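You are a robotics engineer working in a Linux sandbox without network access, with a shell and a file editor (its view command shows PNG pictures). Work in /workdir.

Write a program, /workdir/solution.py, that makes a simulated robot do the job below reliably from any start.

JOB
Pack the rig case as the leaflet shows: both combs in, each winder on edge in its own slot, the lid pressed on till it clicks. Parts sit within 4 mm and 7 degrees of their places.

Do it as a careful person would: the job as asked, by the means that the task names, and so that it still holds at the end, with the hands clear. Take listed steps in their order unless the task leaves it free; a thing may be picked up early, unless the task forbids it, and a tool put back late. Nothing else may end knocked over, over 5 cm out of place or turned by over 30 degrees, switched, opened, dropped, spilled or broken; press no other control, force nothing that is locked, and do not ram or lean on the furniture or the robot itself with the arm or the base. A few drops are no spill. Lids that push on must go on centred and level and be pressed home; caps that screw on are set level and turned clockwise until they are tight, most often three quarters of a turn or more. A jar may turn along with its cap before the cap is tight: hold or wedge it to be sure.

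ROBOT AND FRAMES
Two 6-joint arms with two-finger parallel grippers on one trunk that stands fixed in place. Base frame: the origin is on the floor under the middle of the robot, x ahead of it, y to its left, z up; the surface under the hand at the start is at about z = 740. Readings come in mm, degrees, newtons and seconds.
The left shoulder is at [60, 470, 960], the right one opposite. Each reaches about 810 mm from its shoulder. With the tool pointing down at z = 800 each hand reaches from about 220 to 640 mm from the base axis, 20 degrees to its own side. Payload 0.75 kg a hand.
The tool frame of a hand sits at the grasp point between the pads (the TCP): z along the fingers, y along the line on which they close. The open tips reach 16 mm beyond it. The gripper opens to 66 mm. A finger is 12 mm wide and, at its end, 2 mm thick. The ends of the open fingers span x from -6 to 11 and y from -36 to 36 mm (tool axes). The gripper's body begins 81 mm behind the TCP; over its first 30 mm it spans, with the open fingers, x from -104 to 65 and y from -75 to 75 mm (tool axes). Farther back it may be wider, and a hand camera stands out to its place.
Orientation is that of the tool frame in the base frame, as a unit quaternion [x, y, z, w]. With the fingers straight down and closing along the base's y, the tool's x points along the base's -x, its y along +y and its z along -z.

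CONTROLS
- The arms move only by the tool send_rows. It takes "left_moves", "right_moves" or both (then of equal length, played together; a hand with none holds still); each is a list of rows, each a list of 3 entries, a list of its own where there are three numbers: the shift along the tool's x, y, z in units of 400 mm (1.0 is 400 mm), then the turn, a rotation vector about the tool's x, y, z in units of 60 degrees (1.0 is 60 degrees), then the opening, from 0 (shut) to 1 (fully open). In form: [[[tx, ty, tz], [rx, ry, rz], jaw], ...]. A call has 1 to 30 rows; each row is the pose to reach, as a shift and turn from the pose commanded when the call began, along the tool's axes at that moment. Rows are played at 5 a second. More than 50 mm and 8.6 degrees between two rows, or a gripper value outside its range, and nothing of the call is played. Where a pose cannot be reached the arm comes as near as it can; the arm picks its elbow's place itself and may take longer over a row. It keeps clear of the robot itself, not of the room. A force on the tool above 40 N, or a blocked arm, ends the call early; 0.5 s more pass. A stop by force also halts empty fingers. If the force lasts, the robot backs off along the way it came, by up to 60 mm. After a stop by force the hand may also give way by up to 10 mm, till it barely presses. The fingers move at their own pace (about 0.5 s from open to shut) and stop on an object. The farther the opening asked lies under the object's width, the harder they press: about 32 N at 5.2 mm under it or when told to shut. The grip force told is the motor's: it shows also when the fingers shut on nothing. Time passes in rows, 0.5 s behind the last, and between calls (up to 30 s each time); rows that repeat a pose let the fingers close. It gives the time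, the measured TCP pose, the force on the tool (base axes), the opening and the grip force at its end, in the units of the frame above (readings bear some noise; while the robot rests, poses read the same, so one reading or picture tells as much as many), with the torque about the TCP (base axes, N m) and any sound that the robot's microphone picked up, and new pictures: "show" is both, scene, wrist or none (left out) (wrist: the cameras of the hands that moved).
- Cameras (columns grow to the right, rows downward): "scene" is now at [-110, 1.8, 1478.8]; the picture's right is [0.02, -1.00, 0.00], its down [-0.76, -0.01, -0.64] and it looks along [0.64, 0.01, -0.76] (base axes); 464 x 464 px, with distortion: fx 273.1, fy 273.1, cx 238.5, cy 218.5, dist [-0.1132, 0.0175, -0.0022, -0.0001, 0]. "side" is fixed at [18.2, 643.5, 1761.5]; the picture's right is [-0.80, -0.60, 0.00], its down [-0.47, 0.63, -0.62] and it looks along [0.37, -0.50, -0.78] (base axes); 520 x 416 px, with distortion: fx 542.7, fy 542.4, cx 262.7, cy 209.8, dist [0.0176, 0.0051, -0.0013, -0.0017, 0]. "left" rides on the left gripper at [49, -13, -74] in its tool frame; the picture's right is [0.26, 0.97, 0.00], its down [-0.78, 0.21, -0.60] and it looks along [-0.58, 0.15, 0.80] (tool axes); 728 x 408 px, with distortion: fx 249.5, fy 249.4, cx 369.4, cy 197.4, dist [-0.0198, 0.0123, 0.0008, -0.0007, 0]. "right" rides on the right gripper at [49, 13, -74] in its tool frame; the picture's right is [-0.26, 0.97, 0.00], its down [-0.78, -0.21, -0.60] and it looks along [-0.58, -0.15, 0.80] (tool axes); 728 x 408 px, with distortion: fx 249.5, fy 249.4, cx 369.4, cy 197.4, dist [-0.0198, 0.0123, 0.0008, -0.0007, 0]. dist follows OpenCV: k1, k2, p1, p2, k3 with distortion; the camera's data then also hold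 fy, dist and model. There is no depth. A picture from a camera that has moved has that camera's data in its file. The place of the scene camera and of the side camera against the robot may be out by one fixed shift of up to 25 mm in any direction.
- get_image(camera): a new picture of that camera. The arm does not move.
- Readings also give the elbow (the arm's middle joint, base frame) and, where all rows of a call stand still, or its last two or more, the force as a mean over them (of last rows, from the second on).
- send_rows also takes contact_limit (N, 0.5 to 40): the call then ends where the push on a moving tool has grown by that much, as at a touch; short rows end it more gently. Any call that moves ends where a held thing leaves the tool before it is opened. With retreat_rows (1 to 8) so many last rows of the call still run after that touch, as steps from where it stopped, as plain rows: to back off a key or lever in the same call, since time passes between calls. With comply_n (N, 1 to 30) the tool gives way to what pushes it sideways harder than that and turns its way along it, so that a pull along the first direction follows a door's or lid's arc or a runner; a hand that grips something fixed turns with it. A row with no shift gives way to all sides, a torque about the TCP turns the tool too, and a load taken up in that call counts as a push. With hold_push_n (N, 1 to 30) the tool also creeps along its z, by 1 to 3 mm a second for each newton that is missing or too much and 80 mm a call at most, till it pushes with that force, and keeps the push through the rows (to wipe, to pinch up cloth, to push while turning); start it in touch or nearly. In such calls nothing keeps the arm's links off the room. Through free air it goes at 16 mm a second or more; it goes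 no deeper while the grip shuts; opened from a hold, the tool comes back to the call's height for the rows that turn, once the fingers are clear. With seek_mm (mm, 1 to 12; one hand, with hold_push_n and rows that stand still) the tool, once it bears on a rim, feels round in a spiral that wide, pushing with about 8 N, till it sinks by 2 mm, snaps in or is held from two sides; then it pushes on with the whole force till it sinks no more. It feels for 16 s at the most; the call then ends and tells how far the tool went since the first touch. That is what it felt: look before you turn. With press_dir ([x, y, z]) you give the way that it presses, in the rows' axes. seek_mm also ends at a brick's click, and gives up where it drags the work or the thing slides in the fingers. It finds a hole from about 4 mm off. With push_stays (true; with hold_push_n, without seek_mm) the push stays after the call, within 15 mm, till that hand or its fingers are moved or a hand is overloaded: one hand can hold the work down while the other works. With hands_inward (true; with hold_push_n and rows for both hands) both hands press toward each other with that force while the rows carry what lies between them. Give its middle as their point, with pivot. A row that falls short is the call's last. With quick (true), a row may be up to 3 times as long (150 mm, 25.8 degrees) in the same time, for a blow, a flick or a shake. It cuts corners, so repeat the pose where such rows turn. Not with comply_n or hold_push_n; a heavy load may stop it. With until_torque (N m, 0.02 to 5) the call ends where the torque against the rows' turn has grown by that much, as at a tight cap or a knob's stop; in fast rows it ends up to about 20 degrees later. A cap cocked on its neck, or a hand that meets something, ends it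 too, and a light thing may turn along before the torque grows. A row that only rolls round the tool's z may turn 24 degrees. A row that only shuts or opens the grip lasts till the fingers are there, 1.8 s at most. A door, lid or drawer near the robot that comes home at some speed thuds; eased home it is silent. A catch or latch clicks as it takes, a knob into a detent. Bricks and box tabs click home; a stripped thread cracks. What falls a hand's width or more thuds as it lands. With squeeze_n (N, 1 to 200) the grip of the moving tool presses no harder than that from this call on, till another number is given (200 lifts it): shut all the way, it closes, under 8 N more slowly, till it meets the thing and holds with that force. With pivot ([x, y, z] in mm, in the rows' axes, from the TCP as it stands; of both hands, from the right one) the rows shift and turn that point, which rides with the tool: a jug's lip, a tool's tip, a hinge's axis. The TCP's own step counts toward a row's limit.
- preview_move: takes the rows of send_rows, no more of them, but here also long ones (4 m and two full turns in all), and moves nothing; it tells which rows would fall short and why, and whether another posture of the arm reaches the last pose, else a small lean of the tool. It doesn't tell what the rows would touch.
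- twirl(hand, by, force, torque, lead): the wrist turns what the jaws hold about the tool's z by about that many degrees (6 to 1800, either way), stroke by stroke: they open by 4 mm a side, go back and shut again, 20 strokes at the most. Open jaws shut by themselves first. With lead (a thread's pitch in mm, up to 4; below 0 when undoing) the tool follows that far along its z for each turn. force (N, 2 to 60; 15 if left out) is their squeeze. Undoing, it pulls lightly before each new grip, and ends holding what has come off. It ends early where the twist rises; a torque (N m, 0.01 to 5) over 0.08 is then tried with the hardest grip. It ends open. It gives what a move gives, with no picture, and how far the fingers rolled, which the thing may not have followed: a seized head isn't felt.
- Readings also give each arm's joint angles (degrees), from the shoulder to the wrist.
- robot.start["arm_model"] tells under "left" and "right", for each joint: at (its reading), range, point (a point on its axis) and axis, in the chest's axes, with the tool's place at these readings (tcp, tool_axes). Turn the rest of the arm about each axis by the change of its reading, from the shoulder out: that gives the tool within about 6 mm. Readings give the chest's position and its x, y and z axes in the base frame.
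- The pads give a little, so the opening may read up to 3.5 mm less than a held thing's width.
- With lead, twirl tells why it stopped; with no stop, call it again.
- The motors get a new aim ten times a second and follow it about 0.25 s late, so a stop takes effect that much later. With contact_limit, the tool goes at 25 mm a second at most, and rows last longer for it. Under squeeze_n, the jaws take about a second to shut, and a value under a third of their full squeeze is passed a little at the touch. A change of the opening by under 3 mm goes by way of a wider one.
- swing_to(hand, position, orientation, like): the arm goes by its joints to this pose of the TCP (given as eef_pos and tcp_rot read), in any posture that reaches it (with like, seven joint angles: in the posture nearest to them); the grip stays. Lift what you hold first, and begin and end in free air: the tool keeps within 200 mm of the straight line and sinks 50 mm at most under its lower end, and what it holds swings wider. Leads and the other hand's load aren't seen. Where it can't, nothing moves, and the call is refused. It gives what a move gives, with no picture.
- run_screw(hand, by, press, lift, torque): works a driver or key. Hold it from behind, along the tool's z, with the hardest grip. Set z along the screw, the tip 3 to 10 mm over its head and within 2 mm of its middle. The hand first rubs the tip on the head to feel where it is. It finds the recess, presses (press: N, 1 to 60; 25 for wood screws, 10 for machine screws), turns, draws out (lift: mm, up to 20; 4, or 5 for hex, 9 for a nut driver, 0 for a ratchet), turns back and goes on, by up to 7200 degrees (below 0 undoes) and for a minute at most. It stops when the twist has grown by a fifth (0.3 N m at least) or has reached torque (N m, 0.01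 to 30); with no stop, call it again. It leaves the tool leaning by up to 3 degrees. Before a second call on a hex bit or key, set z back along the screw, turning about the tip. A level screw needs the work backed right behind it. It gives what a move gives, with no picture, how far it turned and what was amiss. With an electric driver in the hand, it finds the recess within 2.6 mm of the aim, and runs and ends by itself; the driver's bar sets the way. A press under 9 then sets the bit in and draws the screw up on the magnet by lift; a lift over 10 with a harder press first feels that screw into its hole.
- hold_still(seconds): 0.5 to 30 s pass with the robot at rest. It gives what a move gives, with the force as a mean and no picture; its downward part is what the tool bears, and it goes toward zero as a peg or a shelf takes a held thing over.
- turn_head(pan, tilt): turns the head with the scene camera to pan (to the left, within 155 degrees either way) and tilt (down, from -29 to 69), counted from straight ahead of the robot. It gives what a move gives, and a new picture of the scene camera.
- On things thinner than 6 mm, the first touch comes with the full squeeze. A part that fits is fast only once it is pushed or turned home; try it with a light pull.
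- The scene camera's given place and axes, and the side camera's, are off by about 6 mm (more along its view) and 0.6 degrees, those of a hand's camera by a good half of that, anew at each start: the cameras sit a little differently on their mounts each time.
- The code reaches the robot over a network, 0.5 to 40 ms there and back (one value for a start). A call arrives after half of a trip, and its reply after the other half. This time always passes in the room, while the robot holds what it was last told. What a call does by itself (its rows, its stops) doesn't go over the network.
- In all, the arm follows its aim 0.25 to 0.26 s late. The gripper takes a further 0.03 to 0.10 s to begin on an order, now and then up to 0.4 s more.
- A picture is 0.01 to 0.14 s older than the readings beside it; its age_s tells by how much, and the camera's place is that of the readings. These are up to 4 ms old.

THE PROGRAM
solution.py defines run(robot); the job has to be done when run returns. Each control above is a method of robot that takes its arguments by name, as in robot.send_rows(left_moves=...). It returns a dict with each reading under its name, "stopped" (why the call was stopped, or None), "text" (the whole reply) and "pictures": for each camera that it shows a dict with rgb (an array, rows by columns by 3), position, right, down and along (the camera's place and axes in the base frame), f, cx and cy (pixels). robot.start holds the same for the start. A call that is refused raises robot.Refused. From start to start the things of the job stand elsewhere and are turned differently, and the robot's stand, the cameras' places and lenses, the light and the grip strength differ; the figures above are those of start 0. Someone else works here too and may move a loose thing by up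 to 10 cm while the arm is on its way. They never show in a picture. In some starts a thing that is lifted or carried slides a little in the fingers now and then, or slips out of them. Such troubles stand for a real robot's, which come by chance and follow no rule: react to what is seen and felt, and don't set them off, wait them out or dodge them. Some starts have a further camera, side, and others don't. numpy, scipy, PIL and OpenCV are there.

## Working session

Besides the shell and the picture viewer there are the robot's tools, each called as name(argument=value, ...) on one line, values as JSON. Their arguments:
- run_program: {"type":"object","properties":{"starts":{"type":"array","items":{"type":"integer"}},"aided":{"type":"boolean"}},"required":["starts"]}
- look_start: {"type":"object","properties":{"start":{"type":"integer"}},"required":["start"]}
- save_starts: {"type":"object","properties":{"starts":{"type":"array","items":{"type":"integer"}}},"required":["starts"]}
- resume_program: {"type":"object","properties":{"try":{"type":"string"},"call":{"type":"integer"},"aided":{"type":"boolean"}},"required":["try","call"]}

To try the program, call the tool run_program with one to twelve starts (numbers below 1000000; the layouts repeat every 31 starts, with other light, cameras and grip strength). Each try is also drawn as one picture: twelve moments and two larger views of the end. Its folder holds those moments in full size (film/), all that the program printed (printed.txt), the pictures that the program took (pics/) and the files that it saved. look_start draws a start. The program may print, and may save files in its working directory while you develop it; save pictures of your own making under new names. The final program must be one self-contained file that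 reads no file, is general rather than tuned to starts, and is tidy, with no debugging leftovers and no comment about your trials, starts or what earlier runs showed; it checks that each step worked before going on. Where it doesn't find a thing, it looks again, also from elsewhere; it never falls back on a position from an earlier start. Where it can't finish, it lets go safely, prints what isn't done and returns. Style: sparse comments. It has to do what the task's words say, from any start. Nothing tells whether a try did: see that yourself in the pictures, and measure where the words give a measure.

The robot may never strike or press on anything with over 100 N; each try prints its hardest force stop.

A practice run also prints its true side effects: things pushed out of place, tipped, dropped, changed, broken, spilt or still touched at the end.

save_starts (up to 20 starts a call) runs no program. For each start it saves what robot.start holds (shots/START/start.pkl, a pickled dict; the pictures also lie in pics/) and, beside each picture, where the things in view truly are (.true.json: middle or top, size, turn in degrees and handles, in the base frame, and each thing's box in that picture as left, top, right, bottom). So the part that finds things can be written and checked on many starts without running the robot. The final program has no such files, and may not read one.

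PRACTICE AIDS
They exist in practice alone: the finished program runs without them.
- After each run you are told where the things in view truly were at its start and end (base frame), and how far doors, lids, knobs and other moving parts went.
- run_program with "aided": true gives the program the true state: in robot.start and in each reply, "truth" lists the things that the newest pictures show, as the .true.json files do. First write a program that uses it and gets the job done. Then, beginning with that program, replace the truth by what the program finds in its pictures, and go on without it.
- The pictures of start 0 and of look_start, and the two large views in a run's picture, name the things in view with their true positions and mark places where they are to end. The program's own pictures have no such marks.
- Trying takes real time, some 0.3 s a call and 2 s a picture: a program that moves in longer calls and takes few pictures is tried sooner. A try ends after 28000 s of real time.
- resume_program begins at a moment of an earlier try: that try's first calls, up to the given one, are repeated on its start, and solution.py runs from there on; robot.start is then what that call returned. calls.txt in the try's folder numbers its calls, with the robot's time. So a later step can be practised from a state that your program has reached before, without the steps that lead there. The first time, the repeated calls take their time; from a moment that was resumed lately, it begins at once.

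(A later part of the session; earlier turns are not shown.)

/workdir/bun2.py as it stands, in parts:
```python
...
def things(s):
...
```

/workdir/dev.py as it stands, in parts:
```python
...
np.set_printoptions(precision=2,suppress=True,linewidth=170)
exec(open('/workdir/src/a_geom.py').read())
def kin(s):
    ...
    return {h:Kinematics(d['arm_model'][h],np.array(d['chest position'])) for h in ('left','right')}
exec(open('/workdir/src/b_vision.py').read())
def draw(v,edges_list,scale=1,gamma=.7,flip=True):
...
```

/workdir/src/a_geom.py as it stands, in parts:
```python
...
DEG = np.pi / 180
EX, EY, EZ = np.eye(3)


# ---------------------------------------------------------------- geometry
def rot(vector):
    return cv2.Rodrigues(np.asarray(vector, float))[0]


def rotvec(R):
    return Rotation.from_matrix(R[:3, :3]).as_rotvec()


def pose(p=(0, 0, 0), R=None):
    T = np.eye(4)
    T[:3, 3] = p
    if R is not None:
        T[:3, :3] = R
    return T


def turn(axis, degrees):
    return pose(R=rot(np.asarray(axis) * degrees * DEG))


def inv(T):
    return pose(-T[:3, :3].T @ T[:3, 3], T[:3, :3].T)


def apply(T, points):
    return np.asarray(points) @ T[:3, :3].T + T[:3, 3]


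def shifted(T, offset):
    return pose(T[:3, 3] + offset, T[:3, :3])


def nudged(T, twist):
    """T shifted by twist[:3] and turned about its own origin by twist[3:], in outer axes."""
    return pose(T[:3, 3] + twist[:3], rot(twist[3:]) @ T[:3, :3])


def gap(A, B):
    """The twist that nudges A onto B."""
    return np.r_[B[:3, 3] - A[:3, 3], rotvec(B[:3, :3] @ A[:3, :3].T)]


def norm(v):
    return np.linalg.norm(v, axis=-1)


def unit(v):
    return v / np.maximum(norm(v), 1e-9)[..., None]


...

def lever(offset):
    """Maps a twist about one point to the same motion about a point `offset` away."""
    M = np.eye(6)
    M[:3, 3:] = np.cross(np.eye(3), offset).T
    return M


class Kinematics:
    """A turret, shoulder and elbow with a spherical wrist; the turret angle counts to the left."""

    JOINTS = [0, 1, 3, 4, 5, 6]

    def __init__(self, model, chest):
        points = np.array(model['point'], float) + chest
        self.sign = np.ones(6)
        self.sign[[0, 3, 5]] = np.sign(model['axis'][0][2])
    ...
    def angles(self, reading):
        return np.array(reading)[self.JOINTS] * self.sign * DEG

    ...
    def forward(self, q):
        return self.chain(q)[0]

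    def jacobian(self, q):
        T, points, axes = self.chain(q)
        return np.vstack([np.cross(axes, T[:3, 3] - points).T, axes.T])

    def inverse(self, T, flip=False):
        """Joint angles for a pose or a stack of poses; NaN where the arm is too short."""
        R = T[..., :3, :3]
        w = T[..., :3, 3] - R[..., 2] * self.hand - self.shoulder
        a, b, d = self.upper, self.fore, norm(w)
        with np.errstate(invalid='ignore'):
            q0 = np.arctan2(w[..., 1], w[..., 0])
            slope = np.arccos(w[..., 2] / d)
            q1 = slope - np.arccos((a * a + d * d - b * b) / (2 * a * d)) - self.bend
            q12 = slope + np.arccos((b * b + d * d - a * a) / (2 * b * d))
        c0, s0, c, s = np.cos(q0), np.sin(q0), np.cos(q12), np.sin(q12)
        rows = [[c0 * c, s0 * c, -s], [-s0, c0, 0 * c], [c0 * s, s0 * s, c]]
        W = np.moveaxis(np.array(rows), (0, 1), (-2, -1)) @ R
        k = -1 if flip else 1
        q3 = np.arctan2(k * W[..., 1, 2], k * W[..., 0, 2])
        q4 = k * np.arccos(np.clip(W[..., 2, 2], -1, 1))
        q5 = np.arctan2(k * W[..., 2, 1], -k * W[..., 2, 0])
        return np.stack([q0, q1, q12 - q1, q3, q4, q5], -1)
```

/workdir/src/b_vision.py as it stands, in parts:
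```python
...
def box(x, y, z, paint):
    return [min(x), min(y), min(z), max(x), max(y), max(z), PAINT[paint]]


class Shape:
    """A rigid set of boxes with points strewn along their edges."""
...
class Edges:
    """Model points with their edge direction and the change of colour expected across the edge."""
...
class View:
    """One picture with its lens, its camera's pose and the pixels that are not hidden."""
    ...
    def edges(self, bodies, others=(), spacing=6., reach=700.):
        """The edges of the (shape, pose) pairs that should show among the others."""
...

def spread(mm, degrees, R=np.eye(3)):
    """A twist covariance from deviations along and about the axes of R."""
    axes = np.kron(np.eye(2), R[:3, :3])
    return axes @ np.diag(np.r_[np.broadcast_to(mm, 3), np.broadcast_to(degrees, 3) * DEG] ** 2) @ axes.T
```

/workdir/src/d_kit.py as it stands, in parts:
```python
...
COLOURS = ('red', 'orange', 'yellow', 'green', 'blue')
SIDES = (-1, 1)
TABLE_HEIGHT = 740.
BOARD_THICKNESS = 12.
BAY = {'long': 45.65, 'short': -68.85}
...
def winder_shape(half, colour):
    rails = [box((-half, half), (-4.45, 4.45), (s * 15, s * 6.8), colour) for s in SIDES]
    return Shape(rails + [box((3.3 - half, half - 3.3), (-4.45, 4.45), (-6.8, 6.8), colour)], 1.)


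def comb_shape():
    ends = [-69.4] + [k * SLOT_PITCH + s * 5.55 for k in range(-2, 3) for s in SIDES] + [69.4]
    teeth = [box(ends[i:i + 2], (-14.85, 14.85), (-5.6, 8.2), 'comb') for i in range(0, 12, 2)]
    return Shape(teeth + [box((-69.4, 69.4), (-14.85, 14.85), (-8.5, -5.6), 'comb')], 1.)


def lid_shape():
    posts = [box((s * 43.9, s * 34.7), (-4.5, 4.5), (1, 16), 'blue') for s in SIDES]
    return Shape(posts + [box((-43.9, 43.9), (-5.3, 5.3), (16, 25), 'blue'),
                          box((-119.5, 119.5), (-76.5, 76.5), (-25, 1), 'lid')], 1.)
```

View /workdir/v/a.png

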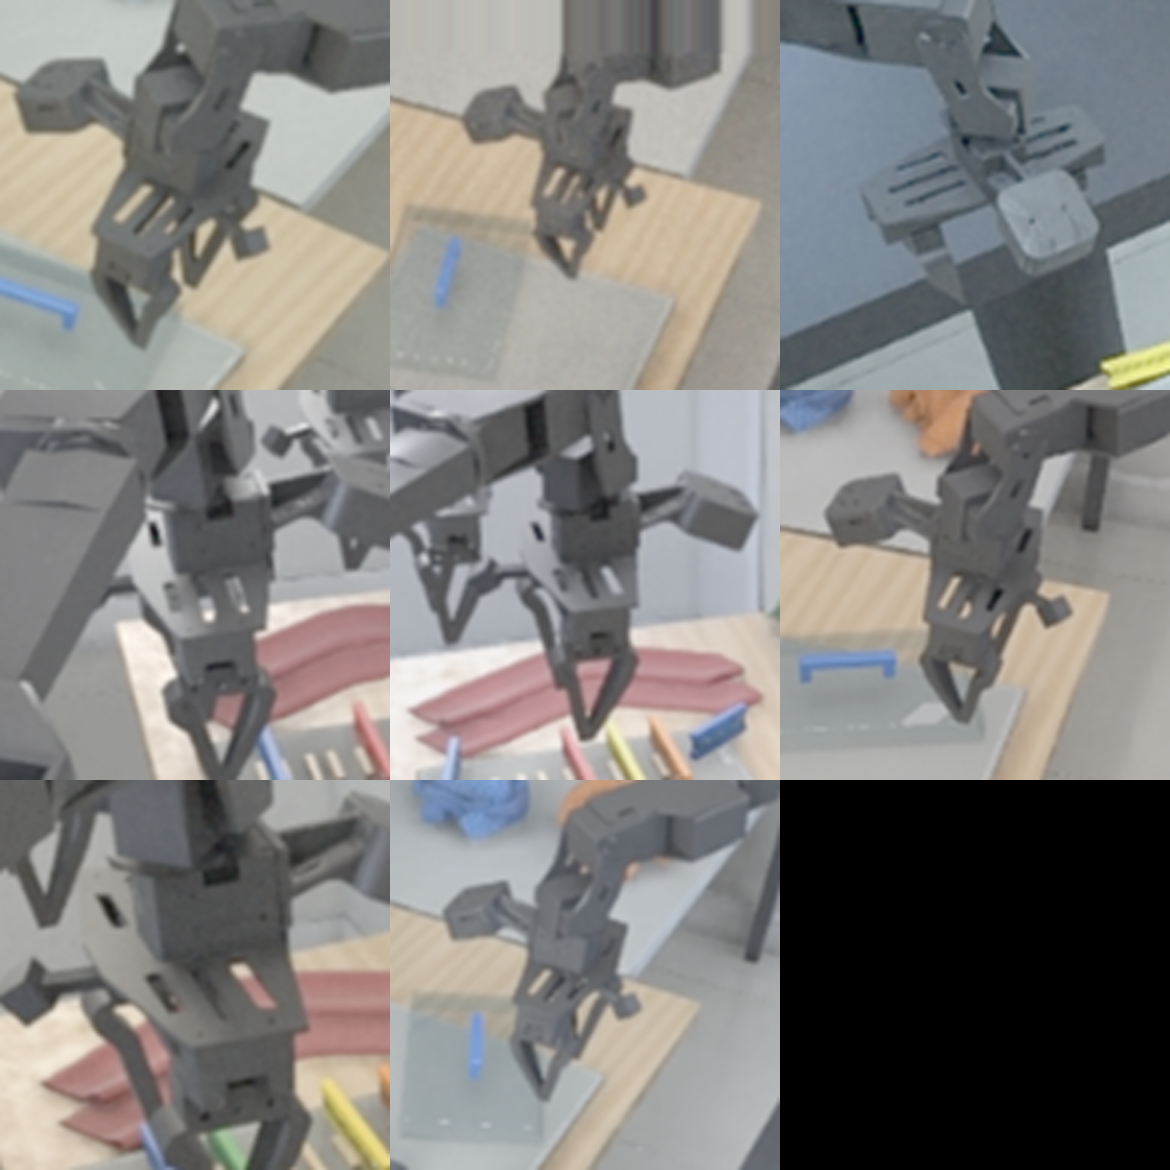

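```bash
cd /workdir && cat > src/c_fingers.py <<'EOF'


# ---------------------------------------------------------------- the gripper

TIP = np.array([3., 0, 15.6])
WIDE = 66.
DOWN = turn(EY, 180)
HOUSINGS = [((-38, 38), (-75, 75), (-110, -81)), ((-34, 34), (-34, 34), (-235, -110)),
            ((-110, -34), (-24, 24), (-155, -108)), ((38, 57), (-24, 24), (-90, -69)),
            ((57, 66), (-24, 24), (-92, -81))]


def finger_edges(width):
    """The outline of both fingers as their own camera sees it, in the tool's frame."""
    points, along, change = [], [], []
    back, front = np.array([-1.75, width / 2 - .06, 15.55]), np.array([7.86, width / 2 - .06, 15.5])
    inner, outer, thick = np.array([-.356, .098, -1]), np.array([.206, .421, -1]), 2.7 * EY
    for side in SIDES:
        for a, b, n in ((back + 55 * inner, back + 3 * inner, 30),
                        (.85 * back + .15 * front, .15 * back + .85 * front, 8),
                        (front + thick + 2 * outer, front + thick + 26 * outer, 20)):
            points.append(np.linspace(a, b, n) * [1, side, 1])
            along.append(np.tile(unit(b - a) * [1, side, 1], (n, 1)))
            change.append(np.tile(side * EX, (n, 1)))
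    return Edges(np.vstack(points), np.vstack(along), np.vstack(change))


def finger_hulls(width):
    """Convex pieces that cover the fingers; each row is a level z with its x and y spans."""
    blade = [(15.8, -2, 8.2, 0, 2.9), (-55, -27, 23, 6.5, 32.5)]
    knuckle = [(-22, 0, 16, 3.5, 18), (-42, 0, 26, 5.5, 26), (-55, 0, 27, 6, 29), (-80, -29, 22, 5, 34)]
    return [np.array([(x, side * (width / 2 + y), z) for z, *s in piece for x in s[:2] for y in s[2:]])
            for piece in (blade, knuckle) for side in SIDES]


def finger_points(width):
    shares = np.array([0, .07, .14, .22, .32, .45, .6, .8, 1])[:, None, None]
    return np.vstack([(hull[:4] + shares * (hull[4:] - hull[:4])).reshape(-1, 3) for hull in finger_hulls(width)[:2]])


HOUSING_POINTS = np.vstack([lattice(*np.transpose(spans), (25, 25, 200)) for spans in HOUSINGS])
EOF
python3 - <<'EOF'
s=open('/workdir/src/a_geom.py').read()
s=s.replace("EX, EY, EZ = np.eye(3)\n","EX, EY, EZ = np.eye(3)\nSIDES = (-1, 1)\n")
s=s.replace('''def apply(T, points):
    return np.asarray(points) @ T[:3, :3].T + T[:3, 3]


def shifted(T, offset):
    return pose(T[:3, 3] + offset, T[:3, :3])
''','''def apply(T, points):
    if T.ndim > 2:
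        return points @ np.swapaxes(T[..., :3, :3], -1, -2) + T[..., None, :3, 3]
    return np.asarray(points) @ T[:3, :3].T + T[:3, 3]


def shifted(T, offset):
    return pose(offset) @ T


def about(point, T):
    return pose(point) @ T @ pose(-np.asarray(point))
''')
s=s.replace('''def lever(offset):''','''def lattice(lo, hi, step=np.inf):
    """Points that fill a box, no farther apart than `step`; by default just its corners."""
    counts = np.maximum(np.ceil((np.asarray(hi) - lo) / step), 1).astype(int) + 1
    return np.stack(np.meshgrid(*map(np.linspace, lo, hi, counts), indexing='ij'), -1).reshape(-1, len(lo))


def lever(offset):''')
s=s.replace('''    def inverse(self, T, flip=False):''','''    def inverse(self, T):''')
s=s.replace('''        k = -1 if flip else 1
        q3 = np.arctan2(k * W[..., 1, 2], k * W[..., 0, 2])
        q4 = k * np.arccos(np.clip(W[..., 2, 2], -1, 1))
        q5 = np.arctan2(k * W[..., 2, 1], -k * W[..., 2, 0])
''','''        q3 = np.arctan2(W[..., 1, 2], W[..., 0, 2])
        q4 = np.arccos(np.clip(W[..., 2, 2], -1, 1))
        q5 = np.arctan2(W[..., 2, 1], -W[..., 2, 0])
''')
open('/workdir/src/a_geom.py','w').write(s)
s=open('/workdir/src/d_kit.py').read()
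s=s.replace("SIDES = (-1, 1)\n","")
s+='''

def leaflet_shape():
    """Steps that cover the leaning leaflet; the origin is the middle of its foot."""
    return Shape([box((12 * k, 200), (-212, 212), (0, 24 * (k + 1)), 'paper') for k in range(11)], 50.)


class Thing:
    """A loose part: x runs along it, z is up when it stands as it is packed."""

    def __init__(self, kind, colour):
        self.kind, self.colour = kind, colour
        self.winder = kind in BAY
        self.name = f'{kind} {colour} winder' if self.winder else kind
        if self.winder:
            self.shape = winder_shape(64.64 if kind == 'long' else 41.2, colour)
        else:
            self.shape = comb_shape() if kind == 'comb' else lid_shape()
        self.half = self.shape.extent[1]
        self.handle = self.shape.hi[2] if kind == 'lid' else self.half
        self.hull = lattice(*self.shape.extent, (8, 12, 50))
        self.pose = self.home = None
        self.packed = False

    @property
    def body(self):
        return self.shape, self.pose

    def face(self, up=EZ):
        """Which long face looks most toward `up`, in quarter turns about x from the top."""
        return int(np.argmax([(self.pose @ turn(EX, 90 * k))[:3, 2] @ up for k in range(4)]))

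    def likes(self, T):
        """The poses in which the part looks as it does at T."""
        turns = [np.eye(4), turn(EZ, 180)] + [turn(EX, 180), turn(EY, 180)] * self.winder
        return T @ np.array(turns)

    def nearest(self, T):
        return max(self.likes(T), key=lambda like: np.trace(like[:3, :3].T @ self.pose[:3, :3]))


class Terrain:
    """A height map of bodies, one cell a millimetre."""

    CORNER, CELLS = np.array([-320, -620]), np.array([760, 1240])

    def __init__(self, bodies):
        heights = np.full(self.CELLS, -BOARD_THICKNESS, np.float32)
        boxes = [apply(T, lattice(lo, hi)) for shape, T in bodies for lo, hi in zip(shape.lo, shape.hi)]
        for corners in sorted(boxes, key=lambda c: c[:, 2].max()):
            hull = cv2.convexHull(np.round(corners[:, :2] - self.CORNER)[:, ::-1].astype(np.int32))
            cv2.fillConvexPoly(heights, hull, corners[:, 2].max())
        self.maps = {0: heights}

    def height(self, points, radius=0):
        if radius not in self.maps:
            disc = cv2.getStructuringElement(cv2.MORPH_ELLIPSE, (2 * radius + 1,) * 2)
            self.maps[radius] = cv2.dilate(self.maps[0], disc)
        cells = np.clip(points[..., :2] - self.CORNER + .5, 0, self.CELLS - 1).astype(int)
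        return self.maps[radius][cells[..., 0], cells[..., 1]]

    def depth(self, points, radius, above=0.):
        """How deep the points reach into the terrain, were it wider by `radius` and higher by `above`."""
        return np.maximum((self.height(points, radius) + above - points[..., 2]).max(-1), 0)

    def crowding(self, tools, width):
        """A cost for each tool pose that grows as the hand comes close to things."""
        fingers, housing = apply(tools, finger_points(width)), apply(tools, HOUSING_POINTS)
        return (4 * self.depth(fingers, 1) + .3 * np.minimum(self.depth(fingers, 4), 8)
                + 4 * self.depth(housing, 8, 6) + .15 * np.minimum(self.depth(housing, 16, 16), 20))
'''
open('/workdir/src/d_kit.py','w').write(s)
EOF
cat > src/e_arm.py <<'EOF'


# ---------------------------------------------------------------- an arm

class Setback(Exception):
    """A step did not work; the part has to be looked at and tried anew."""


class Arm:
    """One arm: its readings, its last command, and a running estimate of where its tool truly is.

    The estimate's state is a shift (3), joint offsets (6), a twist of the tool (6) and a local rest (6)."""

    LOCAL = spread(.7, .15)
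    JITTER = spread(.15, .05)
    SAG = np.array([0, 0, .25, 0, .05, 0]) * DEG
    FRICTION = np.array([.11, 1.3, .45, .18, .24, .22]) * DEG
    BOUNDS = np.array([[-120, -60, 26, -115, 13, -170], [120, 69, 160, 115, 120, 170]]) * DEG
    COMFORT = np.array([[-100, -40, 48, -85, 28, -160], [100, 61, 140, 85, 108, 160]]) * DEG

    def __init__(self, start, name):
        self.name = name
        self.side = 1 if name == 'left' else -1
        self.kin = Kinematics(start['arm_model'][name], np.array(start['chest position'], float))
        self.read(start)
        self.aim, self.jaw, self.in_step = self.q.copy(), WIDE, False
        self.way = np.zeros(6)
        self.trim = np.zeros((2, 6))
        self.stand = np.eye(4)
        self.forget()
        self.mount = inv(self.kin.forward(self.q)) @ View(start['pictures'][name]).pose
        self.mount_cov = spread([2.5, 2.5, 4.5], .25, self.mount)
        self.load = self.grip = None

    def forget(self):
        deviations = np.r_[[12, 12, 5], np.array([1, .8, 1, 2, 2, 2]) * DEG, [.5] * 3, [.25 * DEG] * 3, np.zeros(6)]
        self.state, self.cov, self.anchor = np.zeros(21), np.diag(deviations ** 2), self.q.copy()
        self.cov[15:, 15:] = self.LOCAL

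    def read(self, reply):
        q = self.kin.angles(reply[self.name + '_joint angles'])
        told = pose(reply[self.name + '_eef_pos'], Rotation.from_quat(reply[self.name + '_tcp_rot']).as_matrix())
        J, rounding = self.kin.jacobian(q), (.04 * DEG) ** 2
        rest = gap(self.kin.forward(q), told)
        self.q = q + rounding * J.T @ np.linalg.solve(rounding * J @ J.T + spread(.07, .05), rest)
        self.width = reply[self.name + '_grip_width']
        self.force = np.array(reply[self.name + '_ft_force'])

    def memory(self, q):
        return np.exp(-norm((q - self.anchor) * [1, 1, 1, .5, .5, .3]) / (120 * DEG))

    def tool_at(self, q):
        x = self.state
        T = self.stand @ self.kin.forward(q + x[3:9]) @ pose(x[9:12], rot(x[12:15]))
        return nudged(shifted(T, x[:3]), x[15:] * self.memory(q))

    @property
    def tool(self):
        return self.tool_at(self.q)

    def rough_joints(self, tools):
        x = self.state
        return self.kin.inverse(inv(self.stand) @ pose(-x[:3]) @ tools @ inv(pose(x[9:12], rot(x[12:15])))) - x[3:9]

    def joints(self, tool):
        """The readings at which the tool truly has this pose."""
        q = self.rough_joints(tool)
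        if not np.isnan(q).any():
            q = self.rough_joints(nudged(tool, -self.state[15:] * self.memory(q)))
        if not ((q > self.BOUNDS[0] - 6 * DEG) & (q < self.BOUNDS[1] + 4 * DEG)).all():
            raise Setback('out of reach')
        return q

    def strain(self, tools):
        """A cost for each tool pose that grows toward the ends of the arm's range."""
        q = self.rough_joints(tools)[..., None, :]
        used = np.nan_to_num((q - self.COMFORT) / (self.BOUNDS - self.COMFORT), nan=2).clip(0)
        return np.where(used < 1, 4 * used ** 2, np.inf).sum((-1, -2))

    def camera_prior(self):
        """Brings the estimate to the present posture; gives the camera's pose, its sensitivity and its covariance."""
        keep = self.memory(self.q)
        fade = np.r_[np.ones(15), np.full(6, keep)]
        self.state, self.cov, self.anchor = self.state * fade, self.cov * np.outer(fade, fade), self.q.copy()
        self.cov[15:, 15:] += (1 - keep ** 2) * self.LOCAL
        tool, J = self.tool, self.kin.jacobian(self.q + self.state[3:9])
        camera = tool @ self.mount
        L = lever(camera[:3, 3] - tool[:3, 3])
        H = L @ np.c_[np.eye(6, 3), twice(self.stand) @ J, twice(tool), np.eye(6)]
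        return camera, H, H @ self.cov @ H.T + L @ self.JITTER @ L.T

    def absorb(self, H, prior, fit):
        """Takes in a fit of the camera against the fixed scene."""
        blend = self.cov @ H.T @ np.linalg.inv(np.eye(6) + fit.info @ prior)
        self.state = self.state - blend @ fit.pull
        cov = self.cov - blend @ fit.info @ H @ self.cov
        self.cov = (cov + cov.T) / 2

    def find_mount(self, view):
        """Places the camera on the hand by the outline of the fingers."""
        view.pose, edges = self.mount, finger_edges(self.width)
        fit = view.fit(edges.moved, self.mount[:3, 3], self.mount_cov + spread(.15, .01))
        if fit.share > .55:
            self.mount, self.mount_cov = inv(fit.motion) @ self.mount, fit.cov

    def lag(self, q, way):
        """How far the joints rest from their command after last turning `way` (-1 to 1 each)."""
        lag = self.SAG - way * self.FRICTION + (1 - way) / 2 * self.trim[0] + (1 + way) / 2 * self.trim[1]
        reach = self.kin.upper * np.sin(q[1] + self.kin.bend) + self.kin.fore * np.sin(q[1] + q[2])
        lag[1] += .003 * DEG * reach
        return lag

    def aims(self, path):
        """Commands, a row each, that make the readings follow a path in spite of sag and friction."""
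        aims, before = [self.aim], self.q
        for q in path:
            self.way = np.clip(self.way + (q - before) / (self.FRICTION * .04 + .015 * DEG), -1, 1)
            aim = np.clip(q - self.lag(q, self.way), *(self.kin.limits + [.3 * DEG, -.3 * DEG]).T)
            aims += list(np.linspace(aims[-1], aim, int(self.strides(aims[-1], aim)) + 2)[1:])
            before = q
        return aims[1:]

    def learn_lag(self, before, gain):
        turned = (self.q - before) * self.way
        surprise = np.clip(self.q - self.aim - self.lag(self.q, self.way), -.6 * DEG, .6 * DEG)
        for j in np.flatnonzero((abs(self.way) > .8) & (turned > -.05 * DEG)):
            k = int(self.way[j] > 0)
            self.trim[k, j] = np.clip(self.trim[k, j] + gain * surprise[j], -DEG, DEG)

    def rows(self, aims):
        start = inv(self.kin.forward(self.aim))
        steps = [start @ self.kin.forward(q) for q in aims]
        return [[(T[:3, 3] / 400).tolist(), (rotvec(T) / (60 * DEG)).tolist(), self.jaw / WIDE] for T in steps]

    def strides(self, a, b):
        """The length of a move between two postures, in longest rows."""
        twist = self.kin.jacobian((a + b) / 2) @ (b - a)
        return max(norm(twist[:3]) / 48, norm(twist[3:]) / (8.3 * DEG), abs(b - a).max() / (12 * DEG))

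    def paced(self, postures, pace):
        """A path from here through the postures at up to `pace` strides a row, easing in and out."""
        postures = np.array([self.q, *postures])
        marks = np.cumsum([0] + [self.strides(a, b) + 1e-6 for a, b in zip(postures, postures[1:])])
        count = np.arange(1, marks[-1] / pace + 3)
        speed = np.minimum(np.minimum(count, count[::-1]) / 3, 1)
        at = np.cumsum(speed) / speed.sum() * marks[-1]
        return list(np.transpose([np.interp(at, marks, joint) for joint in postures.T]))

    def line(self, start, end):
        twist = gap(start, end)
        steps = int(norm(twist[:3]) / 6 + norm(twist[3:]) / (3 * DEG)) + 1
        return [self.joints(nudged(start, twist * (k + 1) / steps)) for k in range(steps)]

    def outline(self):
        """Points of the hand and of its load, in the tool's frame."""
        load = [apply(self.grip, self.load.hull)] if self.load else []
        return np.vstack([finger_points(self.width), HOUSING_POINTS, *load])
EOF
python3 - <<'EOF'
s=open('/workdir/src/b_vision.py').read()
i=s.index('\n\ndef spread(')
s=s[:i]
open('/workdir/src/b_vision.py','w').write(s)
s=open('/workdir/src/a_geom.py').read()
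s=s.replace('''class Kinematics:''','''def twice(T):
    return np.kron(np.eye(2), T[:3, :3])


def spread(mm, degrees, T=np.eye(3)):
    """A twist covariance from deviations along and about the axes of T."""
    deviations = np.r_[np.broadcast_to(mm, 3), np.broadcast_to(degrees, 3) * DEG]
    return twice(T) @ np.diag(deviations ** 2) @ twice(T).T


class Kinematics:''')
open('/workdir/src/a_geom.py','w').write(s)
EOF
grep -n "text\|sound" runs/004_start1/printed.txt | cut -c1-900 | head -5; python3 -c "
import pickle
L=pickle.load(open('runs/007_start0/log.pkl','rb'))
r=L[3][3]; print({k:v for k,v in r.items() if k not in('pictures','truth')})"
```

```text
2:prev ['stopped', 'text', 'every row is in reach', 'truth', 'pictures'] 
4:prev ['stopped', 'text', 'right hand would fall short', 'truth', 'pictures'] 
6:rows ['stopped', 'text', 't', 'left_eef_pos', 'left_tcp_rot', 'left_ft_force', 'left_mean force', 'left_ft_torque', 'left_grip_width', 'left_grip_force', 'left_joint angles', 'left_elbow', 'right_eef_pos', 'right_tcp_rot', 'right_ft_force', 'right_mean force', 'right_ft_torque', 'right_grip_width', 'right_grip_force', 'right_joint angles', 'right_elbow', "right joints allow a turn about the tool's z of", 'chest position', 'chest axes', 'head pan, tilt', 'truth', 'pictures'] 
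30:swing ['stopped', 'text', 't', 'left_eef_pos', 'left_tcp_rot', 'left_ft_force', 'left_ft_torque', 'left_grip_width', 'left_grip_force', 'left_joint angles', 'left_elbow', 'right_eef_pos', 'right_tcp_rot', 'right_ft_force', 'right_ft_torque', 'right_grip_width', 'right_grip_force', 'right_joint angles', 'right_elbow', 'chest position', 'chest axes', 'head pan, tilt', 'truth', 'pictures'] 
52:img ['stopped', 'text', 'taken', 'truth', 'pictures'] 
{'stopped': None, 'text': 't: 6.3\nleft_eef_pos: [306.5, 738.2, 1070.9]\nleft_tcp_rot: [0.001, 1.0, -0.014, -0.013]\nleft_ft_force: [-2.0, -2.4, -2.5]\nleft_mean force: [-2.3, -2.24, -2.16]\nleft_ft_torque: [0.16, -0.16, 0.01]\nleft_grip_width: 66.0\nleft_grip_force: 0.1\nleft_joint angles: [-47.4, 2.5, 0.0, 85.0, -0.1, 94.8, -47.5]\nleft_elbow: [109.0, 522.9, 1257.1]\nright_eef_pos: [495.6, -122.5, 892.2]\nright_tcp_rot: [0.69, 0.693, 0.141, -0.154]\nright_ft_force: [-12.6, -8.0, 0.1]\nright_mean force: [-13.55, -7.76, 0.33]\nright_ft_torque: [-0.09, 0.05, 0.1]\nright_grip_width: 66.0\nright_grip_force: 0.1\nright_joint angles: [31.2, 36.8, 0.0, 70.7, 23.8, 62.5, 111.6]\nright_elbow: [254.1, -351.9, 1165.0]\nchest position: [0.0, 0.0, 960.1]\nchest axes: [[1.0, 0.0, 0.0], [0.0, 1.0, 0.0], [0.0, 0.0, 1.0]]\nhead pan, tilt: [1.1, 49.9]', 't': 6.3, 'left_eef_pos': [306.5, 738.2, 1070.9], 'left_tcp_rot': [0.001, 1.0, -0.014, -0.013], 'left_ft_force': [-2.0, -2.4, -2.5], 'left_mean force': [-2.3, -2.24, -2.16], 'left_ft_torque': [0.16, -0.16, 0.01], 'left_grip_width': 66.0, 'left_grip_force': 0.1, 'left_joint angles': [-47.4, 2.5, 0.0, 85.0, -0.1, 94.8, -47.5], 'left_elbow': [109.0, 522.9, 1257.1], 'right_eef_pos': [495.6, -122.5, 892.2], 'right_tcp_rot': [0.69, 0.693, 0.141, -0.154], 'right_ft_force': [-12.6, -8.0, 0.1], 'right_mean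 force': [-13.55, -7.76, 0.33], 'right_ft_torque': [-0.09, 0.05, 0.1], 'right_grip_width': 66.0, 'right_grip_force': 0.1, 'right_joint angles': [31.2, 36.8, 0.0, 70.7, 23.8, 62.5, 111.6], 'right_elbow': [254.1, -351.9, 1165.0], 'chest position': [0.0, 0.0, 960.1], 'chest axes': [[1.0, 0.0, 0.0], [0.0, 1.0, 0.0], [0.0, 0.0, 1.0]], 'head pan, tilt': [1.1, 49.9]}
```

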